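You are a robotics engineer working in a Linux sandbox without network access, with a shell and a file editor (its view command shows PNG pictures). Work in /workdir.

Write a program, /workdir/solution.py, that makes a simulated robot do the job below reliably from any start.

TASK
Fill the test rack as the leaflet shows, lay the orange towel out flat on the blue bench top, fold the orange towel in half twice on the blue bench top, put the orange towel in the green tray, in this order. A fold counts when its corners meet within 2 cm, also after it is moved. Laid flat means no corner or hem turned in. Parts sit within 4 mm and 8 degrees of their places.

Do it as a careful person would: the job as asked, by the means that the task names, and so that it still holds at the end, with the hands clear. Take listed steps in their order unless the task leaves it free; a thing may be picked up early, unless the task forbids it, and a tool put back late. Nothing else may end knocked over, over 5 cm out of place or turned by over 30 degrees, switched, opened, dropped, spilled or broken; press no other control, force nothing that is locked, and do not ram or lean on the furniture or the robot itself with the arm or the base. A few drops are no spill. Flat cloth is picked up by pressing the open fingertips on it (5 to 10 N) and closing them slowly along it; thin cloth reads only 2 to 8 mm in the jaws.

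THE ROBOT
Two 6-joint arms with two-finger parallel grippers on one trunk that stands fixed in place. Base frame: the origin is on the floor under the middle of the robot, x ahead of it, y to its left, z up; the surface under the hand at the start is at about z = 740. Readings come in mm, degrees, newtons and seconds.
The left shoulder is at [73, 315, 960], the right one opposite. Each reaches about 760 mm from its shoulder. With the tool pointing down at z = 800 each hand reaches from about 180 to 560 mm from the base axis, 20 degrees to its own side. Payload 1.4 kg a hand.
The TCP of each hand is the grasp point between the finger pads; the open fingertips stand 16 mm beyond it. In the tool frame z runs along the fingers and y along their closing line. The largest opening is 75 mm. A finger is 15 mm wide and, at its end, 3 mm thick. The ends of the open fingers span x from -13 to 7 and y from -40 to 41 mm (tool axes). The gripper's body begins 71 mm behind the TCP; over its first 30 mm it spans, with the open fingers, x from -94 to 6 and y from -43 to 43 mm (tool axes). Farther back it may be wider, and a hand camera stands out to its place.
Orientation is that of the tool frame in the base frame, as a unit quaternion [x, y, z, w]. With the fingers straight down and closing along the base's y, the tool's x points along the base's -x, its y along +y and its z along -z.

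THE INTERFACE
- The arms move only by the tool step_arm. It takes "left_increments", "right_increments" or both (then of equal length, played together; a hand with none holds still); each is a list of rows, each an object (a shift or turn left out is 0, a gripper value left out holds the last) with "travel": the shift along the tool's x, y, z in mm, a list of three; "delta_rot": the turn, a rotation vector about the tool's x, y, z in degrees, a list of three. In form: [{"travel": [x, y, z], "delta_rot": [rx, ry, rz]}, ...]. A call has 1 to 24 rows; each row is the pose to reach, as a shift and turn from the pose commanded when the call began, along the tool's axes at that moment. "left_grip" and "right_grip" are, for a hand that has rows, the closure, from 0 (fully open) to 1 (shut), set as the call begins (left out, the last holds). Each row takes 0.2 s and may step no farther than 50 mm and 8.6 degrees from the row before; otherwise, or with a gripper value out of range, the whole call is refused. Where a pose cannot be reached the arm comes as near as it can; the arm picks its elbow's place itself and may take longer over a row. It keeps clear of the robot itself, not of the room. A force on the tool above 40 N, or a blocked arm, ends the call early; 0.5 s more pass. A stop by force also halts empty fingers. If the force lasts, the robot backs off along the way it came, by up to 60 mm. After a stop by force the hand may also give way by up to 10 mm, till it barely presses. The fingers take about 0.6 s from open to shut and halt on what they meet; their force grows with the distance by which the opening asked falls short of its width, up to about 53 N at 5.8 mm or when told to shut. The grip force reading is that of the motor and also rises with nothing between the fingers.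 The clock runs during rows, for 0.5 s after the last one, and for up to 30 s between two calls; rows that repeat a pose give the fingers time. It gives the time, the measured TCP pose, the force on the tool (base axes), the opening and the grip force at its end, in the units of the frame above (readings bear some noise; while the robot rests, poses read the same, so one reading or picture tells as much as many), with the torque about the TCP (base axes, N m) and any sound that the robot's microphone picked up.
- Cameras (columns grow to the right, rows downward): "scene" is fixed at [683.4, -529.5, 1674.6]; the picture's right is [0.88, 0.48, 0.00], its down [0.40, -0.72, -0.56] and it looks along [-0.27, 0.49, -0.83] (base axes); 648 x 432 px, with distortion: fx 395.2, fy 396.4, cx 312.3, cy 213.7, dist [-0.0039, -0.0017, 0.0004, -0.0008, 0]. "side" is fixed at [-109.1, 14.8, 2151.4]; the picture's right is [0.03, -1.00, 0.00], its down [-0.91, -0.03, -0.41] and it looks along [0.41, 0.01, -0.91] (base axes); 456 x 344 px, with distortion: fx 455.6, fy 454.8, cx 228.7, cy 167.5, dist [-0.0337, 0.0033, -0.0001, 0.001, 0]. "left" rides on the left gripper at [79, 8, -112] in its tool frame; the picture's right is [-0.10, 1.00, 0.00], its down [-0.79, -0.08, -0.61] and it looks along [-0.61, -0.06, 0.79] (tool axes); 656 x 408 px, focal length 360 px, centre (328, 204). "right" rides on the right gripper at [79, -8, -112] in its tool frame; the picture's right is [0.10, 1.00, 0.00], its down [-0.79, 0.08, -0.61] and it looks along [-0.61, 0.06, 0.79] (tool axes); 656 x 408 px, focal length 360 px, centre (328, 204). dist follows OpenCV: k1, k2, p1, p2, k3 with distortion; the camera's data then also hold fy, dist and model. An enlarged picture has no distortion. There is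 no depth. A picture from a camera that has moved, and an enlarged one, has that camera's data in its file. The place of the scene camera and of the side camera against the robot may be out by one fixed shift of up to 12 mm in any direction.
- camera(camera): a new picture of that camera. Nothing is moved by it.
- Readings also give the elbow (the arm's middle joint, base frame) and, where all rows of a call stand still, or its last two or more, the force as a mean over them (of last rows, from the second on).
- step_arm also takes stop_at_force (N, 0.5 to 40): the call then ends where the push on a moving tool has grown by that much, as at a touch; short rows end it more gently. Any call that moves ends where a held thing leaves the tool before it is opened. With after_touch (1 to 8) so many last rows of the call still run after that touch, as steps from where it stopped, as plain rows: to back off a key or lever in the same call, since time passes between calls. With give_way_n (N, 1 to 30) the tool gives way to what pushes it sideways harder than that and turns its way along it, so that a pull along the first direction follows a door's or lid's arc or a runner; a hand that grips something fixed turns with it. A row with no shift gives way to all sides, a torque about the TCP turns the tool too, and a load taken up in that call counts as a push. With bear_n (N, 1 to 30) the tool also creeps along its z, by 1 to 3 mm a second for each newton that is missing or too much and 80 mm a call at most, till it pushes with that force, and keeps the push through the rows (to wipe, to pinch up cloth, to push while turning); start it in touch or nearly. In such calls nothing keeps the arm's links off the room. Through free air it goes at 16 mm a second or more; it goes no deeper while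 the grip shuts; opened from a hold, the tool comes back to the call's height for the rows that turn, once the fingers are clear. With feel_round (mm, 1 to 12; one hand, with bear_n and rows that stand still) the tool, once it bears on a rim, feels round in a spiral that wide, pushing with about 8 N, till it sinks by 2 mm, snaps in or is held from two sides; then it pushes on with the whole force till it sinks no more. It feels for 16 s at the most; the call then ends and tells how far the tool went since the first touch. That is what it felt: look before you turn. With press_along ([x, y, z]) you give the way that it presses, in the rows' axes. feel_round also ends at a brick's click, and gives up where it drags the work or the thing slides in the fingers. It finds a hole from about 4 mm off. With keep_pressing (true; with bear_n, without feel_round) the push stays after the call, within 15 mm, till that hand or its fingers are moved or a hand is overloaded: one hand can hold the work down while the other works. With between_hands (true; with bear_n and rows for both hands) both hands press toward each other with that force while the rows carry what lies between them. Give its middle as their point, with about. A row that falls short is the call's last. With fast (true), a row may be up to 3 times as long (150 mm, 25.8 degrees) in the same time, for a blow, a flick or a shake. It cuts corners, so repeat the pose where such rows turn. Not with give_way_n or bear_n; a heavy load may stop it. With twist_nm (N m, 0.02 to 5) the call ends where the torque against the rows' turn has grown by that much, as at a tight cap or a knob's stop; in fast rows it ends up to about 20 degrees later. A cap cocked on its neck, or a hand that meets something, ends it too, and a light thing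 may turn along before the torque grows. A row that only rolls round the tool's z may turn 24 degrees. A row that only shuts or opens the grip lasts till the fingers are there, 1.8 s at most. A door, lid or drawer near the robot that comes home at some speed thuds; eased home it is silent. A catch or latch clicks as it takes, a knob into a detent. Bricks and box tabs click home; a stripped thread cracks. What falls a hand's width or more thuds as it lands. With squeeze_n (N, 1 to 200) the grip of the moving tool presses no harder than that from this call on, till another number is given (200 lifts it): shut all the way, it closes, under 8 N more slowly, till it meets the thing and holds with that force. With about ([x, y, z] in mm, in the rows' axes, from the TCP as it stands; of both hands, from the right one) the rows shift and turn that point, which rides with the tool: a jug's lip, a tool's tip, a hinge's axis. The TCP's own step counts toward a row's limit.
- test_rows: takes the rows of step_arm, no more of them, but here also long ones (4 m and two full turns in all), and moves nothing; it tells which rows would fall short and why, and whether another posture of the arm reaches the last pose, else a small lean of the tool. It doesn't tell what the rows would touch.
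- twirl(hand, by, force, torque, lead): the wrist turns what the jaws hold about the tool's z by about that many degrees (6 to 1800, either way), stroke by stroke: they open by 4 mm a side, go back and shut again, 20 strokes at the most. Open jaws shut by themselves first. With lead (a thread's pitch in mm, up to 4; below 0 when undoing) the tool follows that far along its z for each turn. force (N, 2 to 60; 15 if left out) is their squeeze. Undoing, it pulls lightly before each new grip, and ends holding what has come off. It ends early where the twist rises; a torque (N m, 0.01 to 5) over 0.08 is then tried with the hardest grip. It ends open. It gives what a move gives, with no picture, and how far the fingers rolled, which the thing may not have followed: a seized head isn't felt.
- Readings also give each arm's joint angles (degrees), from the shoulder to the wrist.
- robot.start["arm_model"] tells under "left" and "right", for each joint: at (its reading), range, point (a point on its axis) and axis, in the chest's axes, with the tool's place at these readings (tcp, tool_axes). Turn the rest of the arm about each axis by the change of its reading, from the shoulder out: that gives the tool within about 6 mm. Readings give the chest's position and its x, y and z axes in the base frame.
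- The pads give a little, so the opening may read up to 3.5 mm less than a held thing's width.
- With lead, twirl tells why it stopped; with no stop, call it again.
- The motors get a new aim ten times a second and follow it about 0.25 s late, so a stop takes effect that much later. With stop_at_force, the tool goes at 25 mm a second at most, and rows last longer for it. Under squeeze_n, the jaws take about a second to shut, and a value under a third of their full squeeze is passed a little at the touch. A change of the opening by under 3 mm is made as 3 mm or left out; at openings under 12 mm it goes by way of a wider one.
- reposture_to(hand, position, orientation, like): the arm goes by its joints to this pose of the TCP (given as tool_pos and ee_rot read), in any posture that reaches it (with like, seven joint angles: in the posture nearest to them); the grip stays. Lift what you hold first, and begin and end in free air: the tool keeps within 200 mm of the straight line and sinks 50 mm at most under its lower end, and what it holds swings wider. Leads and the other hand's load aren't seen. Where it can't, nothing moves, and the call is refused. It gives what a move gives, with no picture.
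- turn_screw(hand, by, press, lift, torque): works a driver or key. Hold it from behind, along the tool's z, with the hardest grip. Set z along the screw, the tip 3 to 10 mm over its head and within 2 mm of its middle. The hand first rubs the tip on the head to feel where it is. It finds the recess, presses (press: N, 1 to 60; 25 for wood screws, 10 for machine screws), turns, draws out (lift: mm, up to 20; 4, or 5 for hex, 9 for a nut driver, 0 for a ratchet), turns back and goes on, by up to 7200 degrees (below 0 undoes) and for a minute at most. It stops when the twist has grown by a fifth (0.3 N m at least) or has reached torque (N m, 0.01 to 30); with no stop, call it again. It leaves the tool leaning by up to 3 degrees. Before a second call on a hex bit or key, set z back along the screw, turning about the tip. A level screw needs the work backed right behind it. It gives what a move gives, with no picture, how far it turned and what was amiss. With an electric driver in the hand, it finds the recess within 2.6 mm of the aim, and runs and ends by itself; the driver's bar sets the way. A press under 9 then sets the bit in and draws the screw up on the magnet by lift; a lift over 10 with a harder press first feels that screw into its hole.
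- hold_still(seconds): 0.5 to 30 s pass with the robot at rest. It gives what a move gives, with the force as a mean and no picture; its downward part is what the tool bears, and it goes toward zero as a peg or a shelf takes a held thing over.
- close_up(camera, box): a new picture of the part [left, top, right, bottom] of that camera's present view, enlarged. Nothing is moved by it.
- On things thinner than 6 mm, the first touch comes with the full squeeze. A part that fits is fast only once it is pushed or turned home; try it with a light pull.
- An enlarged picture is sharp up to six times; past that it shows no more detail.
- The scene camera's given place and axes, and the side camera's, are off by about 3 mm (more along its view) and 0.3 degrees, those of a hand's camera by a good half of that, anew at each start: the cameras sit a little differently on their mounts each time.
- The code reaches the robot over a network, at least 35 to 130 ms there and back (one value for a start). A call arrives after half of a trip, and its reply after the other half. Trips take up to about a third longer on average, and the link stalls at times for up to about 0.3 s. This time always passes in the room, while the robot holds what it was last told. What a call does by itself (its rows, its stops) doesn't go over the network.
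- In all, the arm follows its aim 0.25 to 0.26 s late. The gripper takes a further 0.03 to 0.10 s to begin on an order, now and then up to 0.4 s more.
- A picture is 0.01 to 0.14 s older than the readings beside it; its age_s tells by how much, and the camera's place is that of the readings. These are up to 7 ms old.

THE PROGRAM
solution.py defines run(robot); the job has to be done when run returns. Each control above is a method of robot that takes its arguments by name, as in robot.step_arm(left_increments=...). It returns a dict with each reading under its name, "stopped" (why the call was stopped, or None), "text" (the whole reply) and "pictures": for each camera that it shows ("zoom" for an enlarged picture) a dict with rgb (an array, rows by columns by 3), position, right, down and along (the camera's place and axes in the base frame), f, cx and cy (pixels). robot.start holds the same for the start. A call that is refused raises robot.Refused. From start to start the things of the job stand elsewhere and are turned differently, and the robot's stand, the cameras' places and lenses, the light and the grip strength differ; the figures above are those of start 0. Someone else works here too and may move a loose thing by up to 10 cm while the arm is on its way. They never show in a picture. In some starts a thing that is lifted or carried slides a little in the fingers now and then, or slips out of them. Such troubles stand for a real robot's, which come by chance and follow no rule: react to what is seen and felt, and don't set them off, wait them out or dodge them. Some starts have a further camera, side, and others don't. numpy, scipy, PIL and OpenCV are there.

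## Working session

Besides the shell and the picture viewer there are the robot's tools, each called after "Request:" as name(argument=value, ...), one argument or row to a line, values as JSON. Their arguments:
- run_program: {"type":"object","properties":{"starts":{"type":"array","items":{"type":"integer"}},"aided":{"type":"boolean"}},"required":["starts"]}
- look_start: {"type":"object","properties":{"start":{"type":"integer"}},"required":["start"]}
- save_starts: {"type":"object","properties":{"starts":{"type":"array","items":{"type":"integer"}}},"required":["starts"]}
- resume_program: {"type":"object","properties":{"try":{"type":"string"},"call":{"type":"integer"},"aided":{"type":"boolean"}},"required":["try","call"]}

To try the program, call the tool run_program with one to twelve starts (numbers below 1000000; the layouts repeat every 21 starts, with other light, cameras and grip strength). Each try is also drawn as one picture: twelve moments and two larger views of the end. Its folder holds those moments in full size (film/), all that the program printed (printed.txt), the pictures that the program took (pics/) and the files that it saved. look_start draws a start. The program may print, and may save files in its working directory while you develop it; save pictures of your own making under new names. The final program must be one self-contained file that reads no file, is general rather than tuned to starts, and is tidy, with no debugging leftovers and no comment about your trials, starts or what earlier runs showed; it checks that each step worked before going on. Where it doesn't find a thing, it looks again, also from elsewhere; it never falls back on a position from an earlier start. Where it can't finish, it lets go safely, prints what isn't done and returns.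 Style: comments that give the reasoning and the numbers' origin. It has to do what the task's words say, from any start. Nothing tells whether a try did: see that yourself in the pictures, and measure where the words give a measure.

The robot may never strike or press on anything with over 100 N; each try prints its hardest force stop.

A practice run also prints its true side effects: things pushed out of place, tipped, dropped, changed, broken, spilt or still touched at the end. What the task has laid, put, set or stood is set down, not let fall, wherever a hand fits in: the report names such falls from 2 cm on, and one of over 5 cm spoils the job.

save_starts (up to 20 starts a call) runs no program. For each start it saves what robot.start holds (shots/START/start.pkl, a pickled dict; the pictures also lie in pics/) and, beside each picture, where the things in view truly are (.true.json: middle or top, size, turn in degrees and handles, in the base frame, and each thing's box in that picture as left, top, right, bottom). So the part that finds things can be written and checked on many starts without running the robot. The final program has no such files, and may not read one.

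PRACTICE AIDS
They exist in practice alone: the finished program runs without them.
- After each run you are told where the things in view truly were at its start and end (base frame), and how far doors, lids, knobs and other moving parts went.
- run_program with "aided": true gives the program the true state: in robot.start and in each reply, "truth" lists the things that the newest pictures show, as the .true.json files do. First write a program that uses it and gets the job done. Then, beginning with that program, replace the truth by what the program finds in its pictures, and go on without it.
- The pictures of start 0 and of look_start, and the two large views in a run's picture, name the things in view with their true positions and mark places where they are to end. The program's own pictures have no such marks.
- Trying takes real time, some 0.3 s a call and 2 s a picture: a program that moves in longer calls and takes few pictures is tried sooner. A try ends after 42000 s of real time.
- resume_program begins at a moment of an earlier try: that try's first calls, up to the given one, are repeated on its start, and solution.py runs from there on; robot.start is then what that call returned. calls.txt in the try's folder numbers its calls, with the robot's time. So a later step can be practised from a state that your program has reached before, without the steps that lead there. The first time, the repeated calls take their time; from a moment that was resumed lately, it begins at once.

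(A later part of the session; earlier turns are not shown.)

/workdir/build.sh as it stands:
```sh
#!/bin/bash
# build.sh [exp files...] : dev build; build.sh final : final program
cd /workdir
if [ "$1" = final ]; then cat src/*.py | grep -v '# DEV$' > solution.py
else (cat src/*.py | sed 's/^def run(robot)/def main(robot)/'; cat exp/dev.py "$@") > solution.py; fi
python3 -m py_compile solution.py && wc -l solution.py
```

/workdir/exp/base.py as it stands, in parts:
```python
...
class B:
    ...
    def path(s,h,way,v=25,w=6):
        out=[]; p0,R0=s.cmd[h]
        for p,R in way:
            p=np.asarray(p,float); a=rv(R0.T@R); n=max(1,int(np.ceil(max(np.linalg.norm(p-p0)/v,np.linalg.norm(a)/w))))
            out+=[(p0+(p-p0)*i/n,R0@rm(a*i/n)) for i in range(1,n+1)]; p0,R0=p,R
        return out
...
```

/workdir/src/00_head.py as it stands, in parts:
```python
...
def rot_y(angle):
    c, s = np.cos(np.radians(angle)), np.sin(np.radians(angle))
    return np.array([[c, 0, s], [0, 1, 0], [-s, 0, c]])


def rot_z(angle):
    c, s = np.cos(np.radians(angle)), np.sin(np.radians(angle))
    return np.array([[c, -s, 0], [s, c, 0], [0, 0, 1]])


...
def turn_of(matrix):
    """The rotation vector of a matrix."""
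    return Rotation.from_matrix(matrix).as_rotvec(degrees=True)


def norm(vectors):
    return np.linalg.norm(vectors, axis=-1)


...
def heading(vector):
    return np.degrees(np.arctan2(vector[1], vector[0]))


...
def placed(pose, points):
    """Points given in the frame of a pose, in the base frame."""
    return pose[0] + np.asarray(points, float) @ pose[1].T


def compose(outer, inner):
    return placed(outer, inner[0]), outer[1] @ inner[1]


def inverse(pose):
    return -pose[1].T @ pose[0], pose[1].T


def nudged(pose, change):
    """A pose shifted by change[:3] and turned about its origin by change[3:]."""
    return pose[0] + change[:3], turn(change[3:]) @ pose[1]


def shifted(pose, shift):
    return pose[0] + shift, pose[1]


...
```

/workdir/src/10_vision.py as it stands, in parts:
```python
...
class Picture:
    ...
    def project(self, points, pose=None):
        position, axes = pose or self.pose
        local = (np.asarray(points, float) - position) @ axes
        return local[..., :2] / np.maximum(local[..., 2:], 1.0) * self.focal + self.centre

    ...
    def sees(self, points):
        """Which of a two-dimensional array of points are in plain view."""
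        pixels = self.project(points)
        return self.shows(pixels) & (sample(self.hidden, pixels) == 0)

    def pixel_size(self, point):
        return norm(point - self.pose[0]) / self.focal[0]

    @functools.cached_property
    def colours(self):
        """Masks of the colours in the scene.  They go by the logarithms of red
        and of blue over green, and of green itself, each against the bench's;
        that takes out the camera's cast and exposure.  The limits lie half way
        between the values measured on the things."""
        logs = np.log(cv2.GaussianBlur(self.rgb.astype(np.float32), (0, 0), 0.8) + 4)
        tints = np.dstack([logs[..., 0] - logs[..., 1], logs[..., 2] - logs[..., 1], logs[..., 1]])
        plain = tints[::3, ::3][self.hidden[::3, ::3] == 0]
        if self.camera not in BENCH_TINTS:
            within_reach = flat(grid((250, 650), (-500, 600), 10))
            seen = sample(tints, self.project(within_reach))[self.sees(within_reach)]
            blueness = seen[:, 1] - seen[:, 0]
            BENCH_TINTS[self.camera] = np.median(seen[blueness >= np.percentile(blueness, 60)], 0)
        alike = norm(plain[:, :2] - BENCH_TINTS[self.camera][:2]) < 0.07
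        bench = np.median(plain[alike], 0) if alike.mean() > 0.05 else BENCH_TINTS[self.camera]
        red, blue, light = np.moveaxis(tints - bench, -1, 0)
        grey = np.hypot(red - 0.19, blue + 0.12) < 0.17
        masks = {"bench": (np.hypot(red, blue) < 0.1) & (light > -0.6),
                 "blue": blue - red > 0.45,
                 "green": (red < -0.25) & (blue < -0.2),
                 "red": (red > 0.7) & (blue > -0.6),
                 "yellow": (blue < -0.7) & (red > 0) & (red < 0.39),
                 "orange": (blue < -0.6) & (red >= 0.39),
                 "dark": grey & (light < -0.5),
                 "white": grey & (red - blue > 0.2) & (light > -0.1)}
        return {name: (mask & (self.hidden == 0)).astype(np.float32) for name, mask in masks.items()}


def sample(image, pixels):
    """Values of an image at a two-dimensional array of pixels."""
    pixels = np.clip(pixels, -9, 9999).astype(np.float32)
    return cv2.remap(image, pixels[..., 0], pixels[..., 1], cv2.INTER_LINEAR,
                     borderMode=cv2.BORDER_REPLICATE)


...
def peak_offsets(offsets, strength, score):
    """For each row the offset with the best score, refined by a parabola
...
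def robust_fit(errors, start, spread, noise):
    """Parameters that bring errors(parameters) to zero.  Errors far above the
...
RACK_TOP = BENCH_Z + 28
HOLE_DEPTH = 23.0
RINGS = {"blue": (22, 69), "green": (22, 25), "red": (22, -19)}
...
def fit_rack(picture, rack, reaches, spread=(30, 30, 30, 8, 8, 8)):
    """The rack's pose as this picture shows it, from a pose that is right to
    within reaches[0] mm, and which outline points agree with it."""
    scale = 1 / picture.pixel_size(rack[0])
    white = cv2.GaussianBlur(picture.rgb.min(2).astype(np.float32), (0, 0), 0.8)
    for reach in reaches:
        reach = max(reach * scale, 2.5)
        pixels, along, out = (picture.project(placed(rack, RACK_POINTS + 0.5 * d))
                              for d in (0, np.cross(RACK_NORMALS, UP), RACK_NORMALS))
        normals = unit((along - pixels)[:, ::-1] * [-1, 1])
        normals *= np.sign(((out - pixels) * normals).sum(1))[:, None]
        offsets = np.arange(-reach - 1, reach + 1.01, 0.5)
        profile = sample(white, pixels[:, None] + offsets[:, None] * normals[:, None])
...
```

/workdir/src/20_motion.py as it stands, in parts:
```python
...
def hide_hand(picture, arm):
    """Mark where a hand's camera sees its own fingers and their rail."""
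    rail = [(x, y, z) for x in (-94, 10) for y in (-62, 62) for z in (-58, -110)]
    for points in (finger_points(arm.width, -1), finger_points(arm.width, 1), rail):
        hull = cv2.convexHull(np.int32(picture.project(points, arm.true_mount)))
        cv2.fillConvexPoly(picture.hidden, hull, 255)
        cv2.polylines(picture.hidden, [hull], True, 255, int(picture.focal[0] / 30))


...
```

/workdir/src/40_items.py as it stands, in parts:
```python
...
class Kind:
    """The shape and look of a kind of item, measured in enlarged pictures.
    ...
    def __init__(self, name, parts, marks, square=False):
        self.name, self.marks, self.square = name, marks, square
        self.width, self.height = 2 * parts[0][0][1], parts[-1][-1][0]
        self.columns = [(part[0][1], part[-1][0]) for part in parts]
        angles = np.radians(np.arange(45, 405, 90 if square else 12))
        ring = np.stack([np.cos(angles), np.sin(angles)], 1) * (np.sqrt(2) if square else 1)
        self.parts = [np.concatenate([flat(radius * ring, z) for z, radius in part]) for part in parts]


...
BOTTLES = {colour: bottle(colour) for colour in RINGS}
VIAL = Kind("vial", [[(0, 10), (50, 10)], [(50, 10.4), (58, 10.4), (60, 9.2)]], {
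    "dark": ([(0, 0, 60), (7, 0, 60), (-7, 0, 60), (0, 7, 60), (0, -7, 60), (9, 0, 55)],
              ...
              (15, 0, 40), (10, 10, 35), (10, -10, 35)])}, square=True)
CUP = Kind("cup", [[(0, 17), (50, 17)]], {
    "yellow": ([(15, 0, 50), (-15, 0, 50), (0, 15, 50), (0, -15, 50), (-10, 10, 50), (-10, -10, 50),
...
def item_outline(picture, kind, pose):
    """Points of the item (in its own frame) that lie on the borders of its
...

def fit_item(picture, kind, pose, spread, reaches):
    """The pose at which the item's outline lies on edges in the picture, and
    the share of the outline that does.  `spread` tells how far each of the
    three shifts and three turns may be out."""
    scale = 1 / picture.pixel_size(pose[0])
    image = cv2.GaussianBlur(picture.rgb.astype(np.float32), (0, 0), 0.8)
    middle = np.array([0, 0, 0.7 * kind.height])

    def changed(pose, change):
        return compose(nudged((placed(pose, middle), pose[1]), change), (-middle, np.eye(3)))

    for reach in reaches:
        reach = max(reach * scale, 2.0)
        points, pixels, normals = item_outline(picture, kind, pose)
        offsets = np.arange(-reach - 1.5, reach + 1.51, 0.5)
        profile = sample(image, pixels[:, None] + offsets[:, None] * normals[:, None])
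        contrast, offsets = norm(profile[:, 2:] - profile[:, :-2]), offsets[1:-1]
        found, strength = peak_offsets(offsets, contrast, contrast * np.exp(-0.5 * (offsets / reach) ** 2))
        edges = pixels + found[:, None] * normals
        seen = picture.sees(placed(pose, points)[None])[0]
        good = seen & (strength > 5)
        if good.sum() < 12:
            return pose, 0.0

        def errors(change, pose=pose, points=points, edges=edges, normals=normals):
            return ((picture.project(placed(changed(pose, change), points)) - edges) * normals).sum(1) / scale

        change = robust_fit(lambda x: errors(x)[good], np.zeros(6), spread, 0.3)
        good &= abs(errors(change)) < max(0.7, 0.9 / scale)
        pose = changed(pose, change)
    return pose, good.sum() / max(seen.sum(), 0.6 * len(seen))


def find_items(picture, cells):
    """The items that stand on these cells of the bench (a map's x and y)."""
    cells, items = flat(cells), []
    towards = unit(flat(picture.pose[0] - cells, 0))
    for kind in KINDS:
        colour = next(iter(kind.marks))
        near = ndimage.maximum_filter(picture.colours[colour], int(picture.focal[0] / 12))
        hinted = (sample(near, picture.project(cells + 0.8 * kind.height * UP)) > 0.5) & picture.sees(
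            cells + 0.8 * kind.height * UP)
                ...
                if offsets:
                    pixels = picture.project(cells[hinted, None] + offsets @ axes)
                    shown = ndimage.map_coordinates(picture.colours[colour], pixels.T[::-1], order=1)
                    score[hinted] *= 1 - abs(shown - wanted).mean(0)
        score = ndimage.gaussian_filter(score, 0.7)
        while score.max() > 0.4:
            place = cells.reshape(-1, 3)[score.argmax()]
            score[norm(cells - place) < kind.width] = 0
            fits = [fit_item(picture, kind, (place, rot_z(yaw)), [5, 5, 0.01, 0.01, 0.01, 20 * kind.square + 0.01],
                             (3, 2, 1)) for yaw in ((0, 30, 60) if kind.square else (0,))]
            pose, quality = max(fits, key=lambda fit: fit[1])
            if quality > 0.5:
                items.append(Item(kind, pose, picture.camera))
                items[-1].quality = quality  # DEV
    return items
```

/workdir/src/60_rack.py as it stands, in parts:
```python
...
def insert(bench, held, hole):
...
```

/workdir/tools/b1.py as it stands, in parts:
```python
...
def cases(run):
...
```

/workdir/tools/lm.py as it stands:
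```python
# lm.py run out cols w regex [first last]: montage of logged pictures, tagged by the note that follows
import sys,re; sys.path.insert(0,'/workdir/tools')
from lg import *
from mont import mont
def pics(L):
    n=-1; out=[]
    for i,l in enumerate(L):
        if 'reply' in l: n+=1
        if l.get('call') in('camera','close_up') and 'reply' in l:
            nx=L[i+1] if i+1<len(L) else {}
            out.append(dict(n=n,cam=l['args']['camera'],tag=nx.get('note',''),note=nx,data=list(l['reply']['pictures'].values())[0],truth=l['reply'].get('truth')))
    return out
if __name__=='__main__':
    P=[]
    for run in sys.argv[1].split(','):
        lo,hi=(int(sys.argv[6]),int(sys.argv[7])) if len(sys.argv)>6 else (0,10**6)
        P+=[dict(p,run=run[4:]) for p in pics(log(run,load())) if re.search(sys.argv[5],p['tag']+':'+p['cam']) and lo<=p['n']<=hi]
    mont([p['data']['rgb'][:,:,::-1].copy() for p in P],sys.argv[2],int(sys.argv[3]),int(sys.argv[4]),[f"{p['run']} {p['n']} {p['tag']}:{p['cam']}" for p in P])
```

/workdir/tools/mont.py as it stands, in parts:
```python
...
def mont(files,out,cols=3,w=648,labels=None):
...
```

```bash
cd /workdir && cat > tools/b2.py <<'E'
import sys; sys.path.insert(0,'/workdir/tools')
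from b1 import *
import cv2
C=cases('008_start0')+cases('008_start2'); ims=[]; lab=[]
for c in C:
    if c['n'] not in (58,86,116,143,203,221,128,187,250,70): continue
    S=c['S']; pic=c['pic']; k=c['kind']
    R=c['tool'][1].T@(S.rot_z(S.heading(np.cross(c['tool'][1][:,1],S.UP))))
    pose=(c['mid']-R[:,2]*k.height/2,R)
    z=4; x0,y0=270,80
    im=cv2.resize(pic.rgb[y0:y0+190,x0:x0+110,::-1],None,fx=z,fy=z,interpolation=cv2.INTER_CUBIC)
    for ps,col in((pose,(0,255,255)),(c['after'],(255,0,255))):
        _,px,_=S.item_outline(pic,k,ps)
        for u,v in px: cv2.circle(im,(int((u-x0+.5)*z),int((v-y0+.5)*z)),1,col,-1)
    ims.append(im); lab.append(str(c['n']))
mont(ims,'v/a.png',5,400,lab)
E
python3 tools/b2.py
```

```text
(no output)
```

View /workdir/v/a.png

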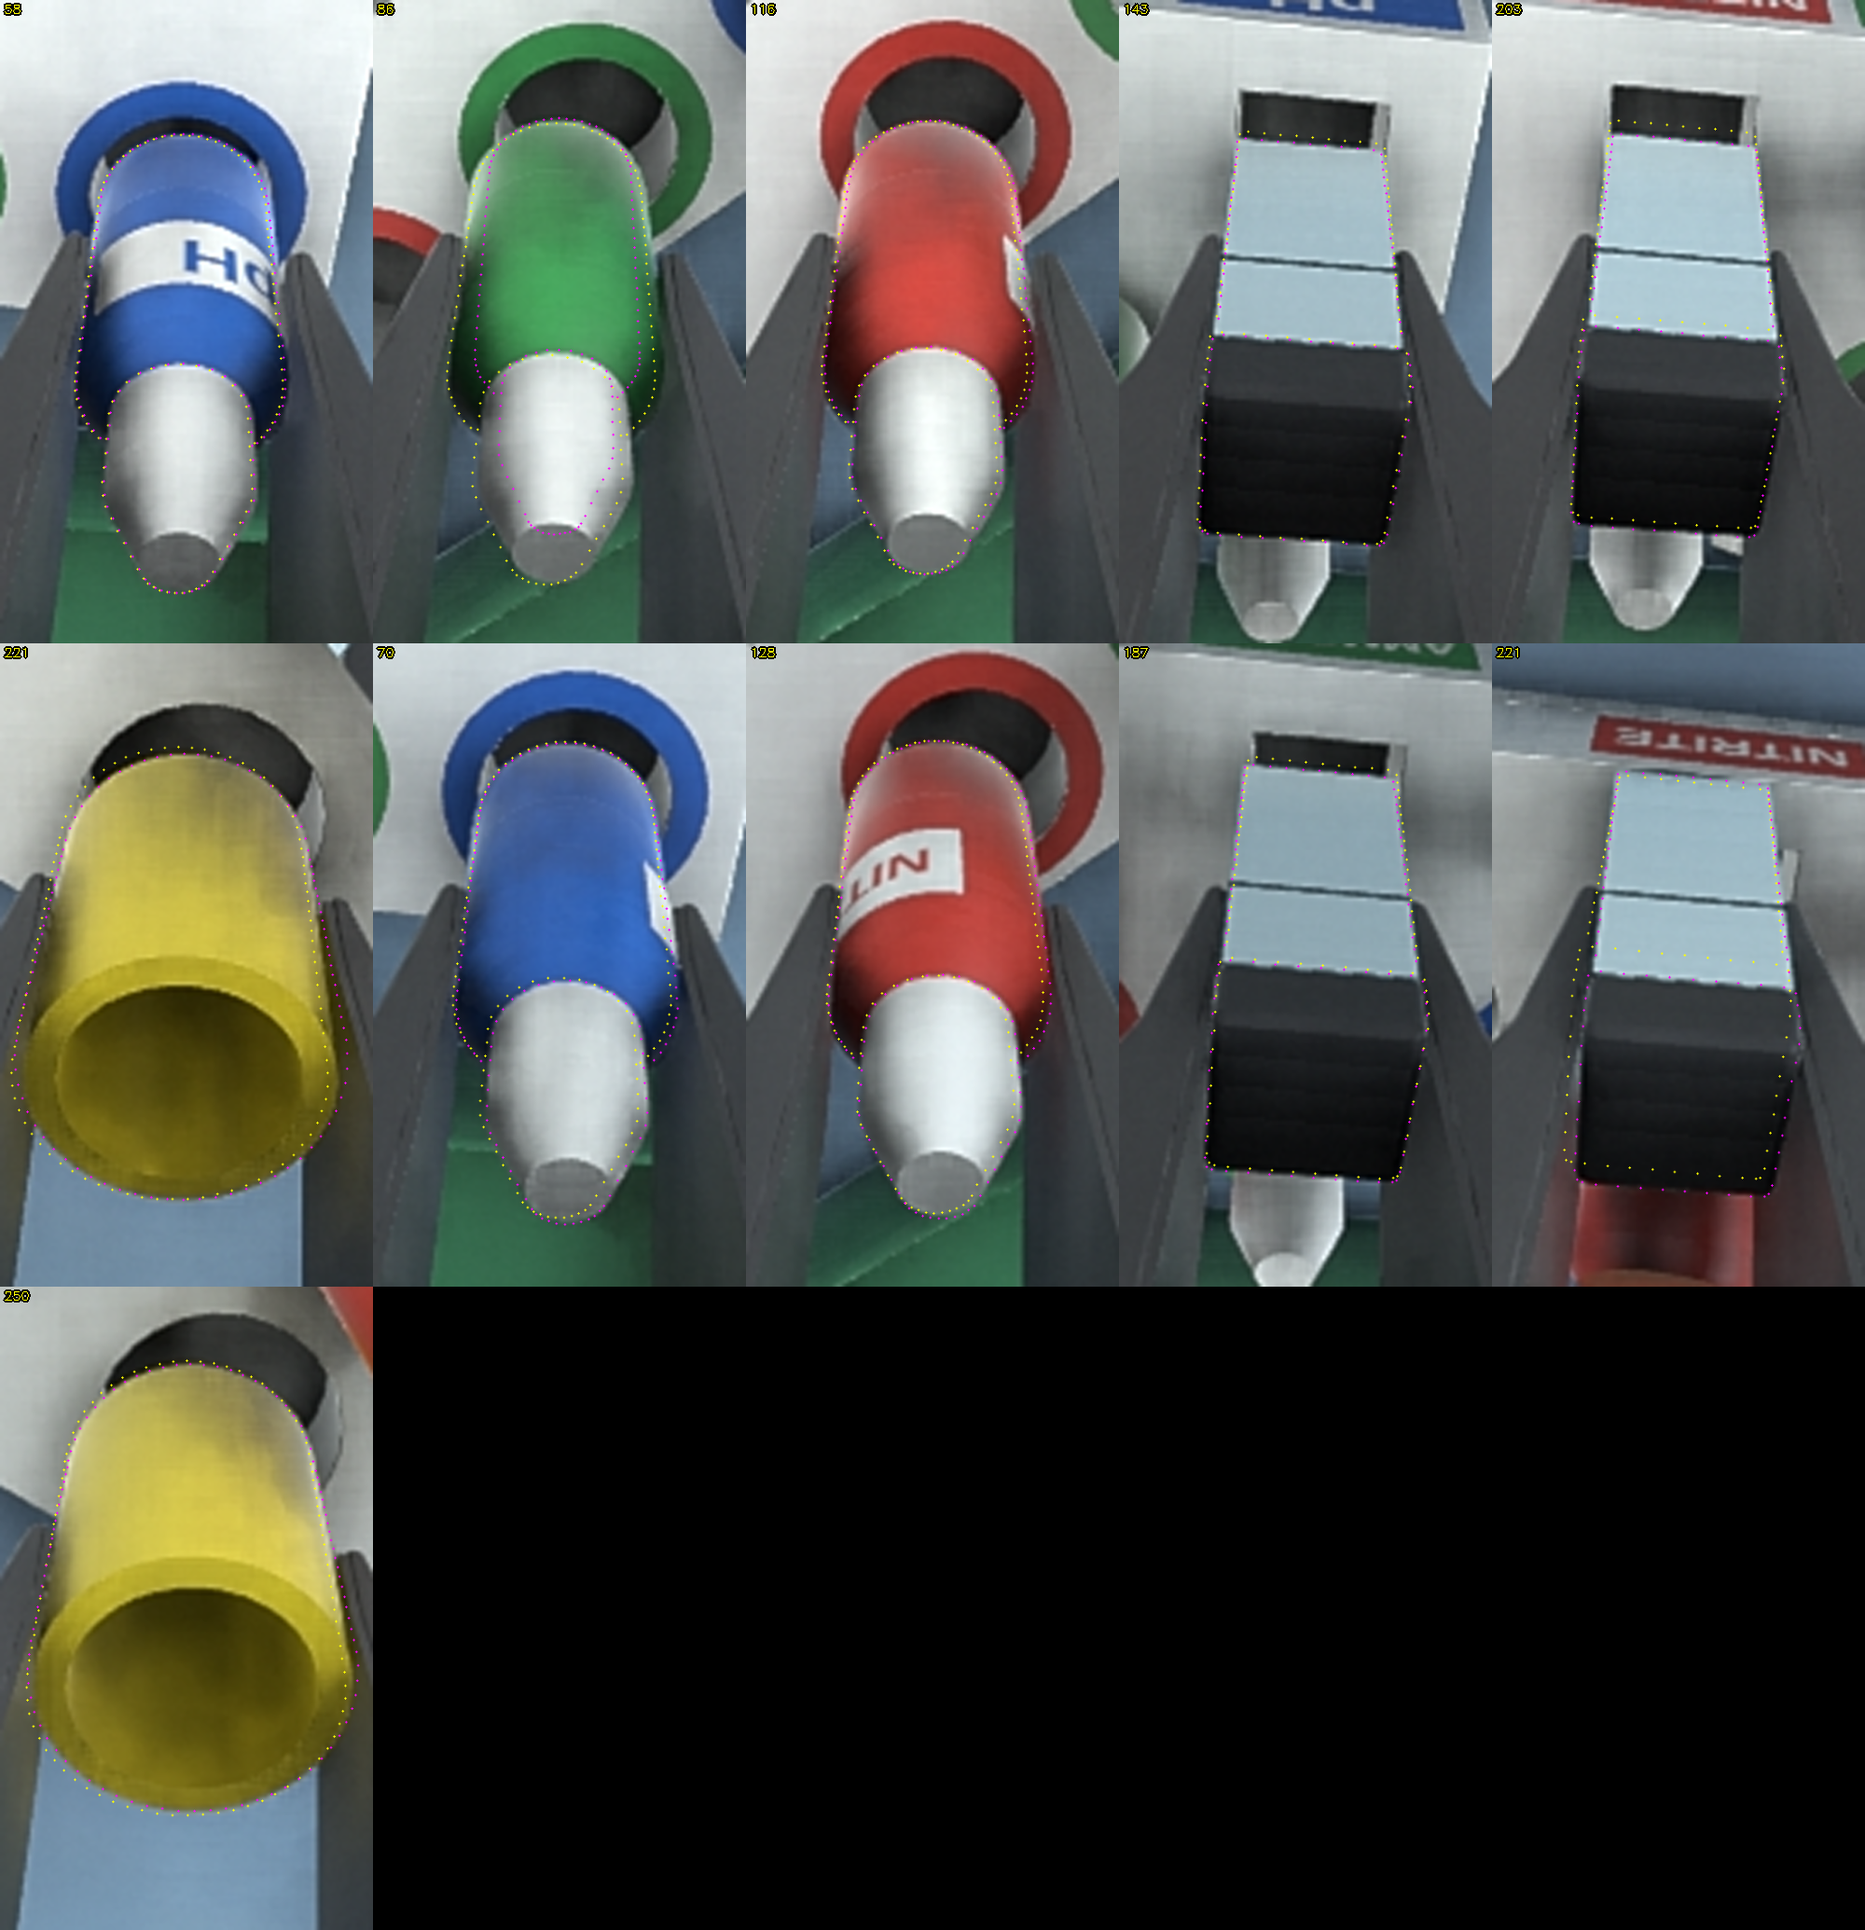

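```bash
cd /workdir && python3 - <<'E'
import re
p='src/40_items.py'; s=open(p).read()
a=s.index('def fit_item('); b=s.index('def find_items(')
s=s[:a]+'''def fit_item(picture, kind, pose, spread, reaches):
    """The pose at which the item's outline lies on edges in the picture, and
    the share of the outline that does.  `spread` tells how far each of the
    three shifts and three turns may be out."""
    scale = 1 / picture.pixel_size(pose[0])
    middle = np.array([0, 0, 0.7 * kind.height])
    change, spread = np.zeros(6), np.maximum(spread, 0.001)

    def changed(change):
        return compose(nudged((placed(pose, middle), pose[1]), change), (-middle, np.eye(3)))

    for reach in reaches:
        reach = max(reach * scale, 2.0)
        points, pixels, normals = item_outline(picture, kind, changed(change))
        offsets = np.arange(-reach - 1.5, reach + 1.51, 0.5)
        profile = sample(picture.smooth, pixels[:, None] + offsets[:, None] * normals[:, None])
        contrast, offsets = norm(profile[:, 2:] - profile[:, :-2]), offsets[1:-1]
        found, strength = peak_offsets(offsets, contrast, contrast * np.exp(-0.5 * (offsets / reach) ** 2))
        edges = pixels + found[:, None] * normals
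        seen = picture.sees(placed(changed(change), points)[None])[0]
        good = seen & (strength > 5)
        if good.sum() < 12:
            return pose, 0.0

        def errors(change, points=points, edges=edges, normals=normals):
            return ((picture.project(placed(changed(change), points)) - edges) * normals).sum(1) / scale

        change = robust_fit(lambda x: errors(x)[good], change, spread, 0.3)
        good &= abs(errors(change)) < max(0.7, 0.9 / scale)
    return changed(change), good.sum() / max(seen.sum(), 0.6 * len(seen))


'''+s[b:]
s=s.replace('''[5, 5, 0.01, 0.01, 0.01, 20 * kind.square + 0.01],
                             (3, 2, 1)) for yaw in''','''[5, 5, 0, 0, 0, 20 * kind.square], (3, 2, 1))
                    for yaw in''')
open(p,'w').write(s)
p='src/10_vision.py'; s=open(p).read()
s=s.replace('''    @functools.cached_property
    def colours(self):''','''    def hide(self, points, margin, pose=None):
        """Mark the view as blocked by a convex thing; the margin is in degrees."""
        hull = cv2.convexHull(np.int32(np.clip(self.project(points, pose), -9999, 9999)))
        cv2.fillConvexPoly(self.hidden, hull, 255)
        cv2.polylines(self.hidden, [hull], True, 255, int(2 * self.focal[0] * np.radians(margin)) + 1)

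    @functools.cached_property
    def smooth(self):
        return cv2.GaussianBlur(self.rgb.astype(np.float32), (0, 0), 0.8)

    @functools.cached_property
    def colours(self):''')
s=s.replace("logs = np.log(cv2.GaussianBlur(self.rgb.astype(np.float32), (0, 0), 0.8) + 4)","logs = np.log(self.smooth + 4)")
s=s.replace("white = cv2.GaussianBlur(picture.rgb.min(2).astype(np.float32), (0, 0), 0.8)","white = picture.smooth.min(2)")
s=s.replace("HOLE_DEPTH = 23.0","HOLE_DEPTH = 22.0")
open(p,'w').write(s)
p='src/20_motion.py'; s=open(p).read()
s=s.replace('''        hull = cv2.convexHull(np.int32(picture.project(points, arm.true_mount)))
        cv2.fillConvexPoly(picture.hidden, hull, 255)
        cv2.polylines(picture.hidden, [hull], True, 255, int(picture.focal[0] / 30))
''','''        picture.hide(points, 0.9, arm.true_mount)
''')
open(p,'w').write(s)
E
./build.sh
cat > tools/b3.py <<'E'
import sys; sys.path.insert(0,'/workdir/tools')
from b1 import *
C=cases('008_start0')+cases('008_start2')
for foot,top,h in ((17,17,50),(16.3,17,50),(16,17,50),(16.5,16.8,50),(16,16.8,50)):
  print(foot,top,h)
  for c in C:
    if c['kind'].name!='cup': continue
    S=c['S']; k=S.Kind('cup',[[(0,foot),(h,top)]],{})
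    R=c['tool'][1].T@(S.rot_z(S.heading(np.cross(c['tool'][1][:,1],S.UP))))
    pose=(c['mid']-R[:,2]*k.height/2,R)
    for sp in ([4,1,0,1,5,0],[4,1,4,1,5,0]):
        f,q=S.fit_item(c['pic'],k,pose,sp,(3,2,1))
        print('  ',c['n'],round(q,2),f[0]-pose[0],S.turn_of(f[1]@pose[1].T),end='')
    print()
for c in C:
    if c['kind'].name=='cup': continue
    S=c['S']; k=c['kind']
    R=c['tool'][1].T@(S.rot_z(S.heading(np.cross(c['tool'][1][:,1],S.UP))))
    pose=(c['mid']-R[:,2]*k.height/2,R)
    print(c['n'],k.name.ljust(13),end='')
    for d in (0,3,-3):
        f,q=S.fit_item(c['pic'],k,S.shifted(pose,np.array([d,0,0])),[4,1,0,1,5,0],(4,2,1))
        print('  ',round(q,2),f[0]-pose[0],S.turn_of(f[1]@pose[1].T)[1].round(1),end='')
    print()
E
python3 tools/b3.py
```

```text
1357 solution.py
17 17 50
   221 0.74 [-1.1  1.  -0. ] [ 0.1 -1.8  0. ]   221 0.72 [-0.2  0.9 -2.7] [-0.  -4.5 -0. ]
   223 0.72 [-0.8  1.1  0. ] [ 0.7 -0.8 -0. ]   223 0.72 [-0.   0.8 -2.5] [ 0.9 -3.2  0. ]
   225 0.74 [-0.6  1.   0. ] [ 1.2 -0.7 -0. ]   225 0.72 [ 0.3  0.7 -2.5] [ 1.4 -3.2  0. ]
   250 0.9 [-0.6  0.4 -0. ] [-0.2 -2.1 -0. ]   250 0.88 [-0.   0.3 -2. ] [-0.3 -4.  -0. ]
   252 0.88 [-1.3  0.1 -0. ] [ 0.3 -2.8 -0. ]   252 0.88 [-0.7 -0.1 -1.8] [ 0.5 -4.5  0. ]
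   254 0.9 [-1.2 -0.2 -0. ] [ 0.4 -1.2 -0. ]   254 0.88 [-0.5 -0.4 -2.6] [ 0.3 -3.6  0. ]
16.3 17 50
   221 0.65 [-0.2  0.6  0. ] [ 0.7 -0.4  0. ]   221 0.75 [ 1.9  0.7 -6.3] [-0.1 -6.4 -0. ]
   223 0.74 [0.6 0.9 0. ] [1.1 1.6 0. ]   223 0.65 [ 0.8  1.2 -2.5] [ 0.4 -1.9 -0. ]
   225 0.69 [0.3 1.4 0. ] [ 0.7  0.7 -0. ]   225 0.62 [ 0.7  1.3 -1.6] [ 0.5 -1.  -0. ]
   250 0.77 [0.4 0.7 0. ] [-0.4 -0.6 -0. ]   250 0.85 [ 1.6 -0.1 -4.5] [ 0.2 -5.   0. ]
   252 0.75 [-0.5  0.5  0. ] [-0.  -1.5 -0. ]   252 0.9 [ 1.2 -0.3 -5.3] [ 0.3 -6.3  0. ]
   254 0.78 [-0.2  0.  -0. ] [ 0.2  0.4 -0. ]   254 0.9 [ 1.5 -0.6 -5.9] [ 0.3 -5.3  0. ]
16 17 50
   221 0.67 [0.2 0.7 0. ] [0.7 0.3 0. ]   221 0.64 [ 0.8  0.4 -2.4] [ 0.8 -2.4  0. ]
   223 0.62 [ 1.7  0.9 -0. ] [ 1.2  3.4 -0. ]   223 0.75 [ 3.6  0.5 -8.2] [ 0.9 -6.   0. ]
   225 0.65 [ 1.6  0.8 -0. ] [1.7 3.  0. ]   225 0.77 [  4.5   0.3 -10.3] [ 1.5 -7.9 -0. ]
   250 0.77 [ 0.8  0.7 -0. ] [-0.4  0.2 -0. ]   250 0.83 [ 2.4 -0.1 -5.7] [ 0.  -5.5  0. ]
   252 0.82 [-0.   0.5  0. ] [ 0.  -0.7 -0. ]   252 0.92 [ 2.  -0.4 -6.3] [ 0.3 -6.5  0. ]
   254 0.83 [ 0.3 -0.1 -0. ] [ 0.3  1.2 -0. ]   254 0.92 [ 2.3 -0.7 -7. ] [ 0.2 -5.7  0. ]
16.5 16.8 50
   221 0.7 [-0.4  1.   0. ] [-0.  -0.2  0. ]   221 0.74 [ 1.4  0.8 -5.3] [-0.1 -5.5 -0. ]
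   223 0.67 [-0.2  1.3  0. ] [ 0.5  0.7 -0. ]   223 0.67 [ 0.5  1.1 -2.2] [ 0.5 -1.7 -0. ]
   225 0.65 [0.3 1.  0. ] [ 1.2  1.1 -0. ]   225 0.64 [ 0.7  1.1 -1.9] [ 0.9 -1.3 -0. ]
   250 0.88 [0.1 0.4 0. ] [-0.1 -0.6 -0. ]   250 0.88 [ 1.5  0.1 -4.8] [-0.1 -5.2  0. ]
   252 0.75 [-0.7  0.4  0. ] [ 0.1 -1.4 -0. ]   252 0.92 [ 0.9 -0.2 -4.8] [ 0.4 -5.8  0. ]
   254 0.82 [-0.5 -0.1 -0. ] [ 0.3  0.4 -0. ]   254 0.9 [ 1.2 -0.6 -5.6] [ 0.4 -5.1  0. ]
16 16.8 50
   221 0.69 [ 0.2  0.7 -0. ] [0.6 0.6 0. ]   221 0.65 [ 0.8  0.4 -2.2] [ 0.7 -1.7  0. ]
   223 0.65 [ 1.6  0.8 -0. ] [ 1.2  3.6 -0. ]   223 0.67 [ 3.1  0.7 -6.9] [ 0.7 -4.7  0. ]
   225 0.64 [ 1.7  0.8 -0. ] [1.6 3.4 0. ]   225 0.72 [ 4.   0.4 -8.8] [ 1.5 -6.2  0. ]
   250 0.78 [ 0.9  0.7 -0. ] [-0.4  0.6 -0. ]   250 0.82 [ 2.5 -0.2 -6. ] [ 0.2 -5.5  0. ]
   252 0.8 [0.  0.4 0. ] [ 0.1 -0.2 -0. ]   252 0.92 [ 2.2 -0.4 -7. ] [ 0.3 -6.7  0. ]
   254 0.83 [ 0.3 -0.1 -0. ] [ 0.3  1.6 -0. ]   254 0.92 [ 2.5 -0.7 -7.5] [ 0.3 -5.7  0. ]
56 blue bottle     0.87 [0.4 0.7 0. ] 0.3   0.86 [0.4 0.7 0. ] 0.3   0.86 [0.4 0.7 0. ] 0.3
58 blue bottle     0.83 [0.2 0.3 0. ] 0.1   0.83 [0.2 0.4 0. ] 0.1   0.83 [0.2 0.4 0. ] 0.1
60 blue bottle     0.78 [0.3 0.2 0. ] 0.4   0.81 [0.3 0.2 0. ] 0.4   0.83 [0.3 0.2 0. ] 0.4
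86 green bottle    0.79 [ 0.6  0.3 -0. ] 0.3   0.85 [ 0.7  0.1 -0. ] 0.4   0.82 [ 0.7  0.2 -0. ] 0.3
88 green bottle    0.81 [-0.4  0.9  0. ] -0.6   0.82 [-0.4  1.   0. ] -0.6   0.81 [-0.4  1.   0. ] -0.5
90 green bottle    0.87 [-0.7  0.2  0. ] -0.2   0.71 [-1.   0.4 -0.2] -6.4   0.87 [-0.7  0.2  0. ] -0.2
116 red bottle      0.83 [ 0.2  0.4 -0. ] 0.1   0.81 [ 0.2  0.4 -0. ] 0.1   0.82 [ 0.1  0.5 -0. ] 0.1
118 red bottle      0.79 [-0.4  0.3 -0. ] 0.4   0.59 [-0.6  0.3 -0.2] -5.7   0.79 [-0.4  0.3 -0. ] 0.4
143 vial            0.61 [-1.1 -0.2  0. ] -0.9   0.56 [ 6.6 -0.1 -0.4] 7.0   0.61 [-1.1 -0.2  0. ] -0.9
145 vial            0.61 [-2.1 -0.1  0. ] -0.9   0.61 [ 3.6  0.1 -0.2] 5.1   0.61 [-2.  -0.2  0. ] -0.9
147 vial            0.61 [-1.1 -0.2  0. ] -1.1   0.66 [ 2.4 -0.1 -0.1] 2.6   0.61 [-1.1 -0.1  0. ] -1.1
174 vial            0.61 [ 2.6 -0.5 -0.1] 4.5   0.64 [ 2.6 -0.4 -0.1] 4.6   0.66 [-2.1 -0.2 -0. ] -0.4
176 vial            0.68 [-1.4 -0.2 -0. ] -0.1   0.64 [ 2.9 -0.8 -0.1] 4.4   0.68 [-1.4 -0.2  0. ] -0.0
178 vial            0.68 [-0.9 -0.1  0. ] 0.1   0.68 [ 3.5 -0.2 -0.1] 4.7   0.68 [-0.9 -0.2  0. ] 0.1
203 vial            0.59 [-2.   0.4 -0. ] -0.7   0.61 [ 5.8 -0.3 -0.4] 7.6   0.57 [-2.1  0.4 -0. ] -0.7
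205 vial            0.64 [-2.2  0.8 -0. ] -0.6   0.66 [ 5.3  0.3 -0.4] 7.4   0.64 [-2.2  0.8 -0. ] -0.6
207 vial            0.57 [-2.2  1.2  0. ] -0.9   0.69 [ 2.4  0.4 -0.1] 4.0   0.56 [-2.2  1.2  0. ] -0.9
68 blue bottle     0.86 [ 0.1 -0.4  0. ] 0.3   0.87 [ 0.2 -0.5 -0. ] 0.4   0.88 [ 0.2 -0.5 -0. ] 0.5
70 blue bottle     0.85 [-0.1  0.2 -0. ] 0.3   0.86 [-0.1  0.1 -0. ] 0.3   0.85 [-0.1  0.2 -0. ] 0.3
72 blue bottle     0.87 [ 0.2  0.  -0. ] 0.4   0.85 [ 1.7  0.1 -0. ] 1.8   0.85 [ 0.2 -0.  -0. ] 0.4
98 green bottle    0.94 [0.3 0.6 0. ] 0.3   0.92 [0.3 0.6 0. ] 0.3   0.94 [0.3 0.6 0. ] 0.3
100 green bottle    0.92 [ 0.5 -0.4  0. ] 0.6   0.81 [ 4.  -1.1 -0.1] 4.0   0.92 [ 0.5 -0.4  0. ] 0.6
102 green bottle    0.87 [ 0.4 -0.1  0. ] 0.4   0.85 [ 0.4 -0.2  0. ] 0.4   0.87 [ 0.4 -0.1  0. ] 0.4
128 red bottle      0.89 [ 0.2  0.6 -0. ] 0.3   0.89 [ 0.2  0.5 -0. ] 0.3   0.9 [ 0.2  0.6 -0. ] 0.3
130 red bottle      0.87 [ 0.3  0.4 -0. ] 0.2   0.87 [ 0.3  0.4 -0. ] 0.2   0.87 [ 0.3  0.4 -0. ] 0.2
132 red bottle      0.82 [-0.7  0.4 -0. ] 0.3   0.82 [-0.7  0.3 -0. ] 0.3   0.82 [-0.7  0.4 -0. ] 0.3
158 vial            0.61 [-1.9  0.1 -0. ] -1.2   0.63 [ 3.9  0.5 -0.2] 4.8   0.61 [-1.9  0.  -0. ] -1.2
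160 vial            0.64 [-0.9 -0.2 -0. ] -1.2   0.59 [ 2.3 -0.4 -0. ] 2.1   0.64 [-1.  -0.2 -0. ] -1.3
162 vial            0.68 [ 1.4 -0.1 -0. ] 2.4   0.66 [ 1.5 -0.  -0. ] 2.4   0.56 [-2.   0.5 -0. ] -1.3
187 vial            0.68 [-1.1 -0.4 -0. ] -0.6   0.66 [ 4.  -0.4 -0.1] 4.8   0.68 [-1.1 -0.4 -0. ] -0.6
189 vial            0.69 [-1.8 -0.4 -0. ] -0.6   0.66 [ 0.8 -0.5 -0. ] 2.1   0.66 [-1.8 -0.7 -0. ] -0.6
191 vial            0.64 [-0.8  0.4 -0. ] -1.0   0.71 [ 2.4 -0.1 -0. ] 2.3   0.66 [-0.8  0.4 -0. ] -1.0
219 vial            0.68 [-1.1 -0.4  0. ] 1.3   0.57 [ 4.5 -0.8 -0.1] -2.1   0.68 [-1.1 -0.4  0. ] 1.3
221 vial            0.69 [ 3.3 -0.3  0.1] 6.3   0.69 [ 3.3 -0.2  0.1] 6.3   0.66 [ 0.8 -0.1  0.1] 3.8
223 vial            0.66 [ 2.1 -0.7  0.3] 5.8   0.59 [ 3.9 -0.7 -0.1] -1.4   0.63 [ 2.1 -0.7  0.3] 5.8
```

```bash
cd /workdir && python3 - <<'E'
p='src/40_items.py'; s=open(p).read()
s=s.replace("self.width, self.height = 2 * parts[0][0][1], parts[-1][-1][0]\n        self.columns = [(part[0][1], part[-1][0]) for part in parts]",
"self.columns = [(max(radius for _, radius in part), part[-1][0]) for part in parts]\n        self.width, self.height = 2 * self.columns[0][0], self.columns[-1][1]")
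s=s.replace("[[(0, 10), (50, 10)], [(50, 10.4)","[[(0, 8.5), (1.7, 10), (50, 10)], [(50, 10.4)")
s=s.replace('[[(0, 17), (50, 17)]]','[[(0, 16.5), (50, 16.9)]]')
open(p,'w').write(s)
E
./build.sh
cat > tools/b3.py <<'E'
import sys,time; sys.path.insert(0,'/workdir/tools')
from b1 import *
C=cases('008_start0')+cases('008_start2')
def check(S,pic,k,pose,margin):
    best=None
    for dz in (0,3,-3,6,9,13):
        for pitch in (0,-5,5,-11,11):
            st=S.compose((np.array([0,0,dz]),S.rot_y(pitch)),pose)
            f,q=S.fit_item(pic,k,st,[0,1,2,1,2,0],(1.5,1))
            d=S.norm(f[0]-pose[0])
            sc=q-margin*min(d/3,1)-0.002*d
            if best is None or sc>best[0]: best=sc,f,q
    return best[1:]
rng=np.random.default_rng(0); t=time.time()
for c in C[::2]:
    S=c['S']; k=c['kind']
    R=c['tool'][1].T@(S.rot_z(S.heading(np.cross(c['tool'][1][:,1],S.UP))))
    pose=(c['mid']-R[:,2]*k.height/2,R)
    pose0=pose
    pose,q=S.fit_item(c['pic'],k,S.shifted(pose,np.array([-1,0,0])),[4,1,0,1,2,0],(1.5,1,1))
    print(c['n'],k.name.ljust(13),round(q,2),pose[0]-pose0[0],end=' |')
    for dz,pitch in ((0,0),(2,0),(5,0),(10,0),(0,7),(4,-9)):
        st=S.compose(S.inverse((np.array([0,0,dz]),S.rot_y(pitch))),pose)
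        f,q=check(S,c['pic'],k,st,0.1)
        print(' %.2f'%q,(f[0]-pose[0])[[0,2]],end='')
    print()
print(time.time()-t)
E
python3 tools/b3.py
```

```text
1357 solution.py
56 blue bottle   0.86 [0.4 0.6 0. ] | 0.86 [ 0. -0.] 0.86 [ 0.6 -1.2] 0.87 [3.5 4.1] 0.88 [3.9 2.9] 0.85 [ 0.2 -0.4] 0.86 [ 0.2 -0.6]
60 blue bottle   0.79 [0.3 0.2 0. ] | 0.82 [ 0. -0.] 0.83 [ 0. -0.] 0.83 [ 0. -0.] 0.82 [ 0.9 -2.1] 0.83 [2.4 1.3] 0.86 [2.2 1.7]
88 green bottle  0.82 [-0.4  1.   0. ] | 0.86 [-0. -0.] 0.85 [-0.1 -1.3] 0.83 [-0.   0.1] 0.86 [ 0. -0.] 0.85 [-0.  -0.2] 0.85 [-0.6 -0.8]
116 red bottle    0.82 [ 0.2  0.4 -0. ] | 0.83 [ 0. -0.] 0.85 [ 0.4 -1.1] 0.85 [ 0.5 -1.4] 0.83 [ 0.5 -2. ] 0.85 [ 0.1 -0.4] 0.86 [-0.3  0.9]
143 vial          0.62 [-0.3 -0.4 -0. ] | 0.64 [0.3 0.1] 0.62 [ 0.1 -0.3] 0.62 [ 0.2 -0.5] 0.62 [ 0. -0.] 0.67 [ 0.3 15.5] 0.64 [-0.   0.4]
147 vial          0.62 [-0.2 -0.2  0. ] | 0.62 [ 0. -0.] 0.71 [-3.1 13. ] 0.64 [3.  1.3] 0.62 [ 0.1 -0.6] 0.71 [-3.2 13.2] 0.66 [2.9 1.6]
176 vial          0.69 [-0.5 -0.3  0. ] | 0.69 [-0. -0.] 0.71 [-0.   0.1] 0.74 [-1.9 12.4] 0.69 [ 0.2 -0.7] 0.74 [-2.7 14.2] 0.69 [ 0.1 -0.2]
203 vial          0.6 [-1.2  0.2 -0. ] | 0.64 [-0.  0.] 0.64 [0.3 0.3] 0.64 [ 0.1 -0.4] 0.64 [-0.  0.] 0.73 [ 0.7 15.5] 0.64 [6.5 4.3]
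207 vial          0.62 [-1.4  0.9 -0. ] | 0.66 [-0.1  0.2] 0.67 [-0.  -0.1] 0.71 [-1.7 12.7] 0.66 [ 0.4 -1. ] 0.69 [4.  1.7] 0.64 [ 0.  -0.1]
223 cup           0.65 [-0.2  1.4  0. ] | 0.74 [ 0.9 -0. ] 0.70 [ 1.1 -0.1] 0.69 [1.1 0.2] 0.74 [ 0.9 -0. ] 0.74 [ 0.7 -0.2] 0.74 [ 6.8 -0.9]
68 blue bottle   0.87 [ 0.1 -0.4  0. ] | 0.88 [ 0. -0.] 0.90 [ 0.1 -0.1] 0.90 [ 0.1 -0.1] 0.93 [ 0.1 -0.1] 0.90 [-0.2  0.7] 0.89 [ 0.3 -0.7]
72 blue bottle   0.84 [ 0.2 -0.1 -0. ] | 0.89 [ 0.  -0.1] 0.92 [ 0.5 -1.3] 0.88 [ 0.7 -1.6] 0.92 [ 0.9 -2.2] 0.90 [ 0.2 -0.4] 0.94 [ 0.2 -0.6]
100 green bottle  0.88 [ 0.4 -0.3  0. ] | 0.91 [ 0.  -0.1] 0.92 [ 0.  -0.1] 0.92 [ 0.  -0.1] 0.92 [ 0.  -0.1] 0.90 [ 0.2 -0.4] 0.90 [ 0.3 -0.6]
128 red bottle    0.92 [ 0.2  0.6 -0. ] | 0.92 [ 0.  -0.1] 0.93 [ 0.4 -1.2] 0.92 [ 0.5 -1.6] 0.96 [ 0.7 -2.1] 0.95 [ 0.1 -0.4] 0.96 [ 0.2 -0.6]
132 red bottle    0.82 [-0.7  0.4 -0. ] | 0.85 [ 0. -0.] 0.85 [ 0.1 -1.1] 0.85 [ 0.4 -1.4] 0.84 [ 0.  -0.1] 0.86 [ 0.1 -0.4] 0.87 [ 0.1 -0.6]
160 vial          0.62 [-0.1 -0.3  0. ] | 0.66 [-0.3  0.5] 0.62 [-0.1 -0.1] 0.62 [-0.1  0.1] 0.62 [-0.1  0.1] 0.69 [-3.4 13. ] 0.66 [-0.3  0.4]
187 vial          0.67 [-0.3 -0.4 -0. ] | 0.67 [0. 0.] 0.69 [-0.  -0.1] 0.69 [ 0.2 -0.5] 0.69 [ 0.5 -1.4] 0.69 [-0.1  0.3] 0.67 [ 0.1 -0.2]
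191 vial          0.67 [ 0.   0.3 -0. ] | 0.73 [-0.  0.] 0.73 [ 0.1 -0.2] 0.73 [ 0.2 -0.6] 0.73 [ 0.5 -1.2] 0.71 [-0.   0.1] 0.71 [2.8 1.2]
221 vial          0.67 [ 1.6 -0.2  0.1] | 0.67 [ 0.  -0.1] 0.67 [ 0.1 -0.4] 0.69 [2.2 1.1] 0.67 [ 0.5 -1.2] 0.67 [-0.1  0. ] 0.67 [2.2 1. ]
250 cup           0.8 [0.1 0.6 0. ] | 0.88 [ 0.7 -0.6] 0.88 [ 0.2 -0.5] 0.88 [ 0.3 -0.1] 0.87 [ 0.  -0.2] 0.90 [ 0.2 -0.5] 0.87 [ 0.3 -0.2]
254 cup           0.78 [-0.5 -0.1 -0. ] | 0.87 [0. 0.] 0.88 [ 3.5 -0.7] 0.92 [ 3.5 -0.4] 0.90 [3.4 0. ] 0.90 [ 3.4 -0.5] 0.92 [ 3.6 -0.7]
30.78355360031128
```

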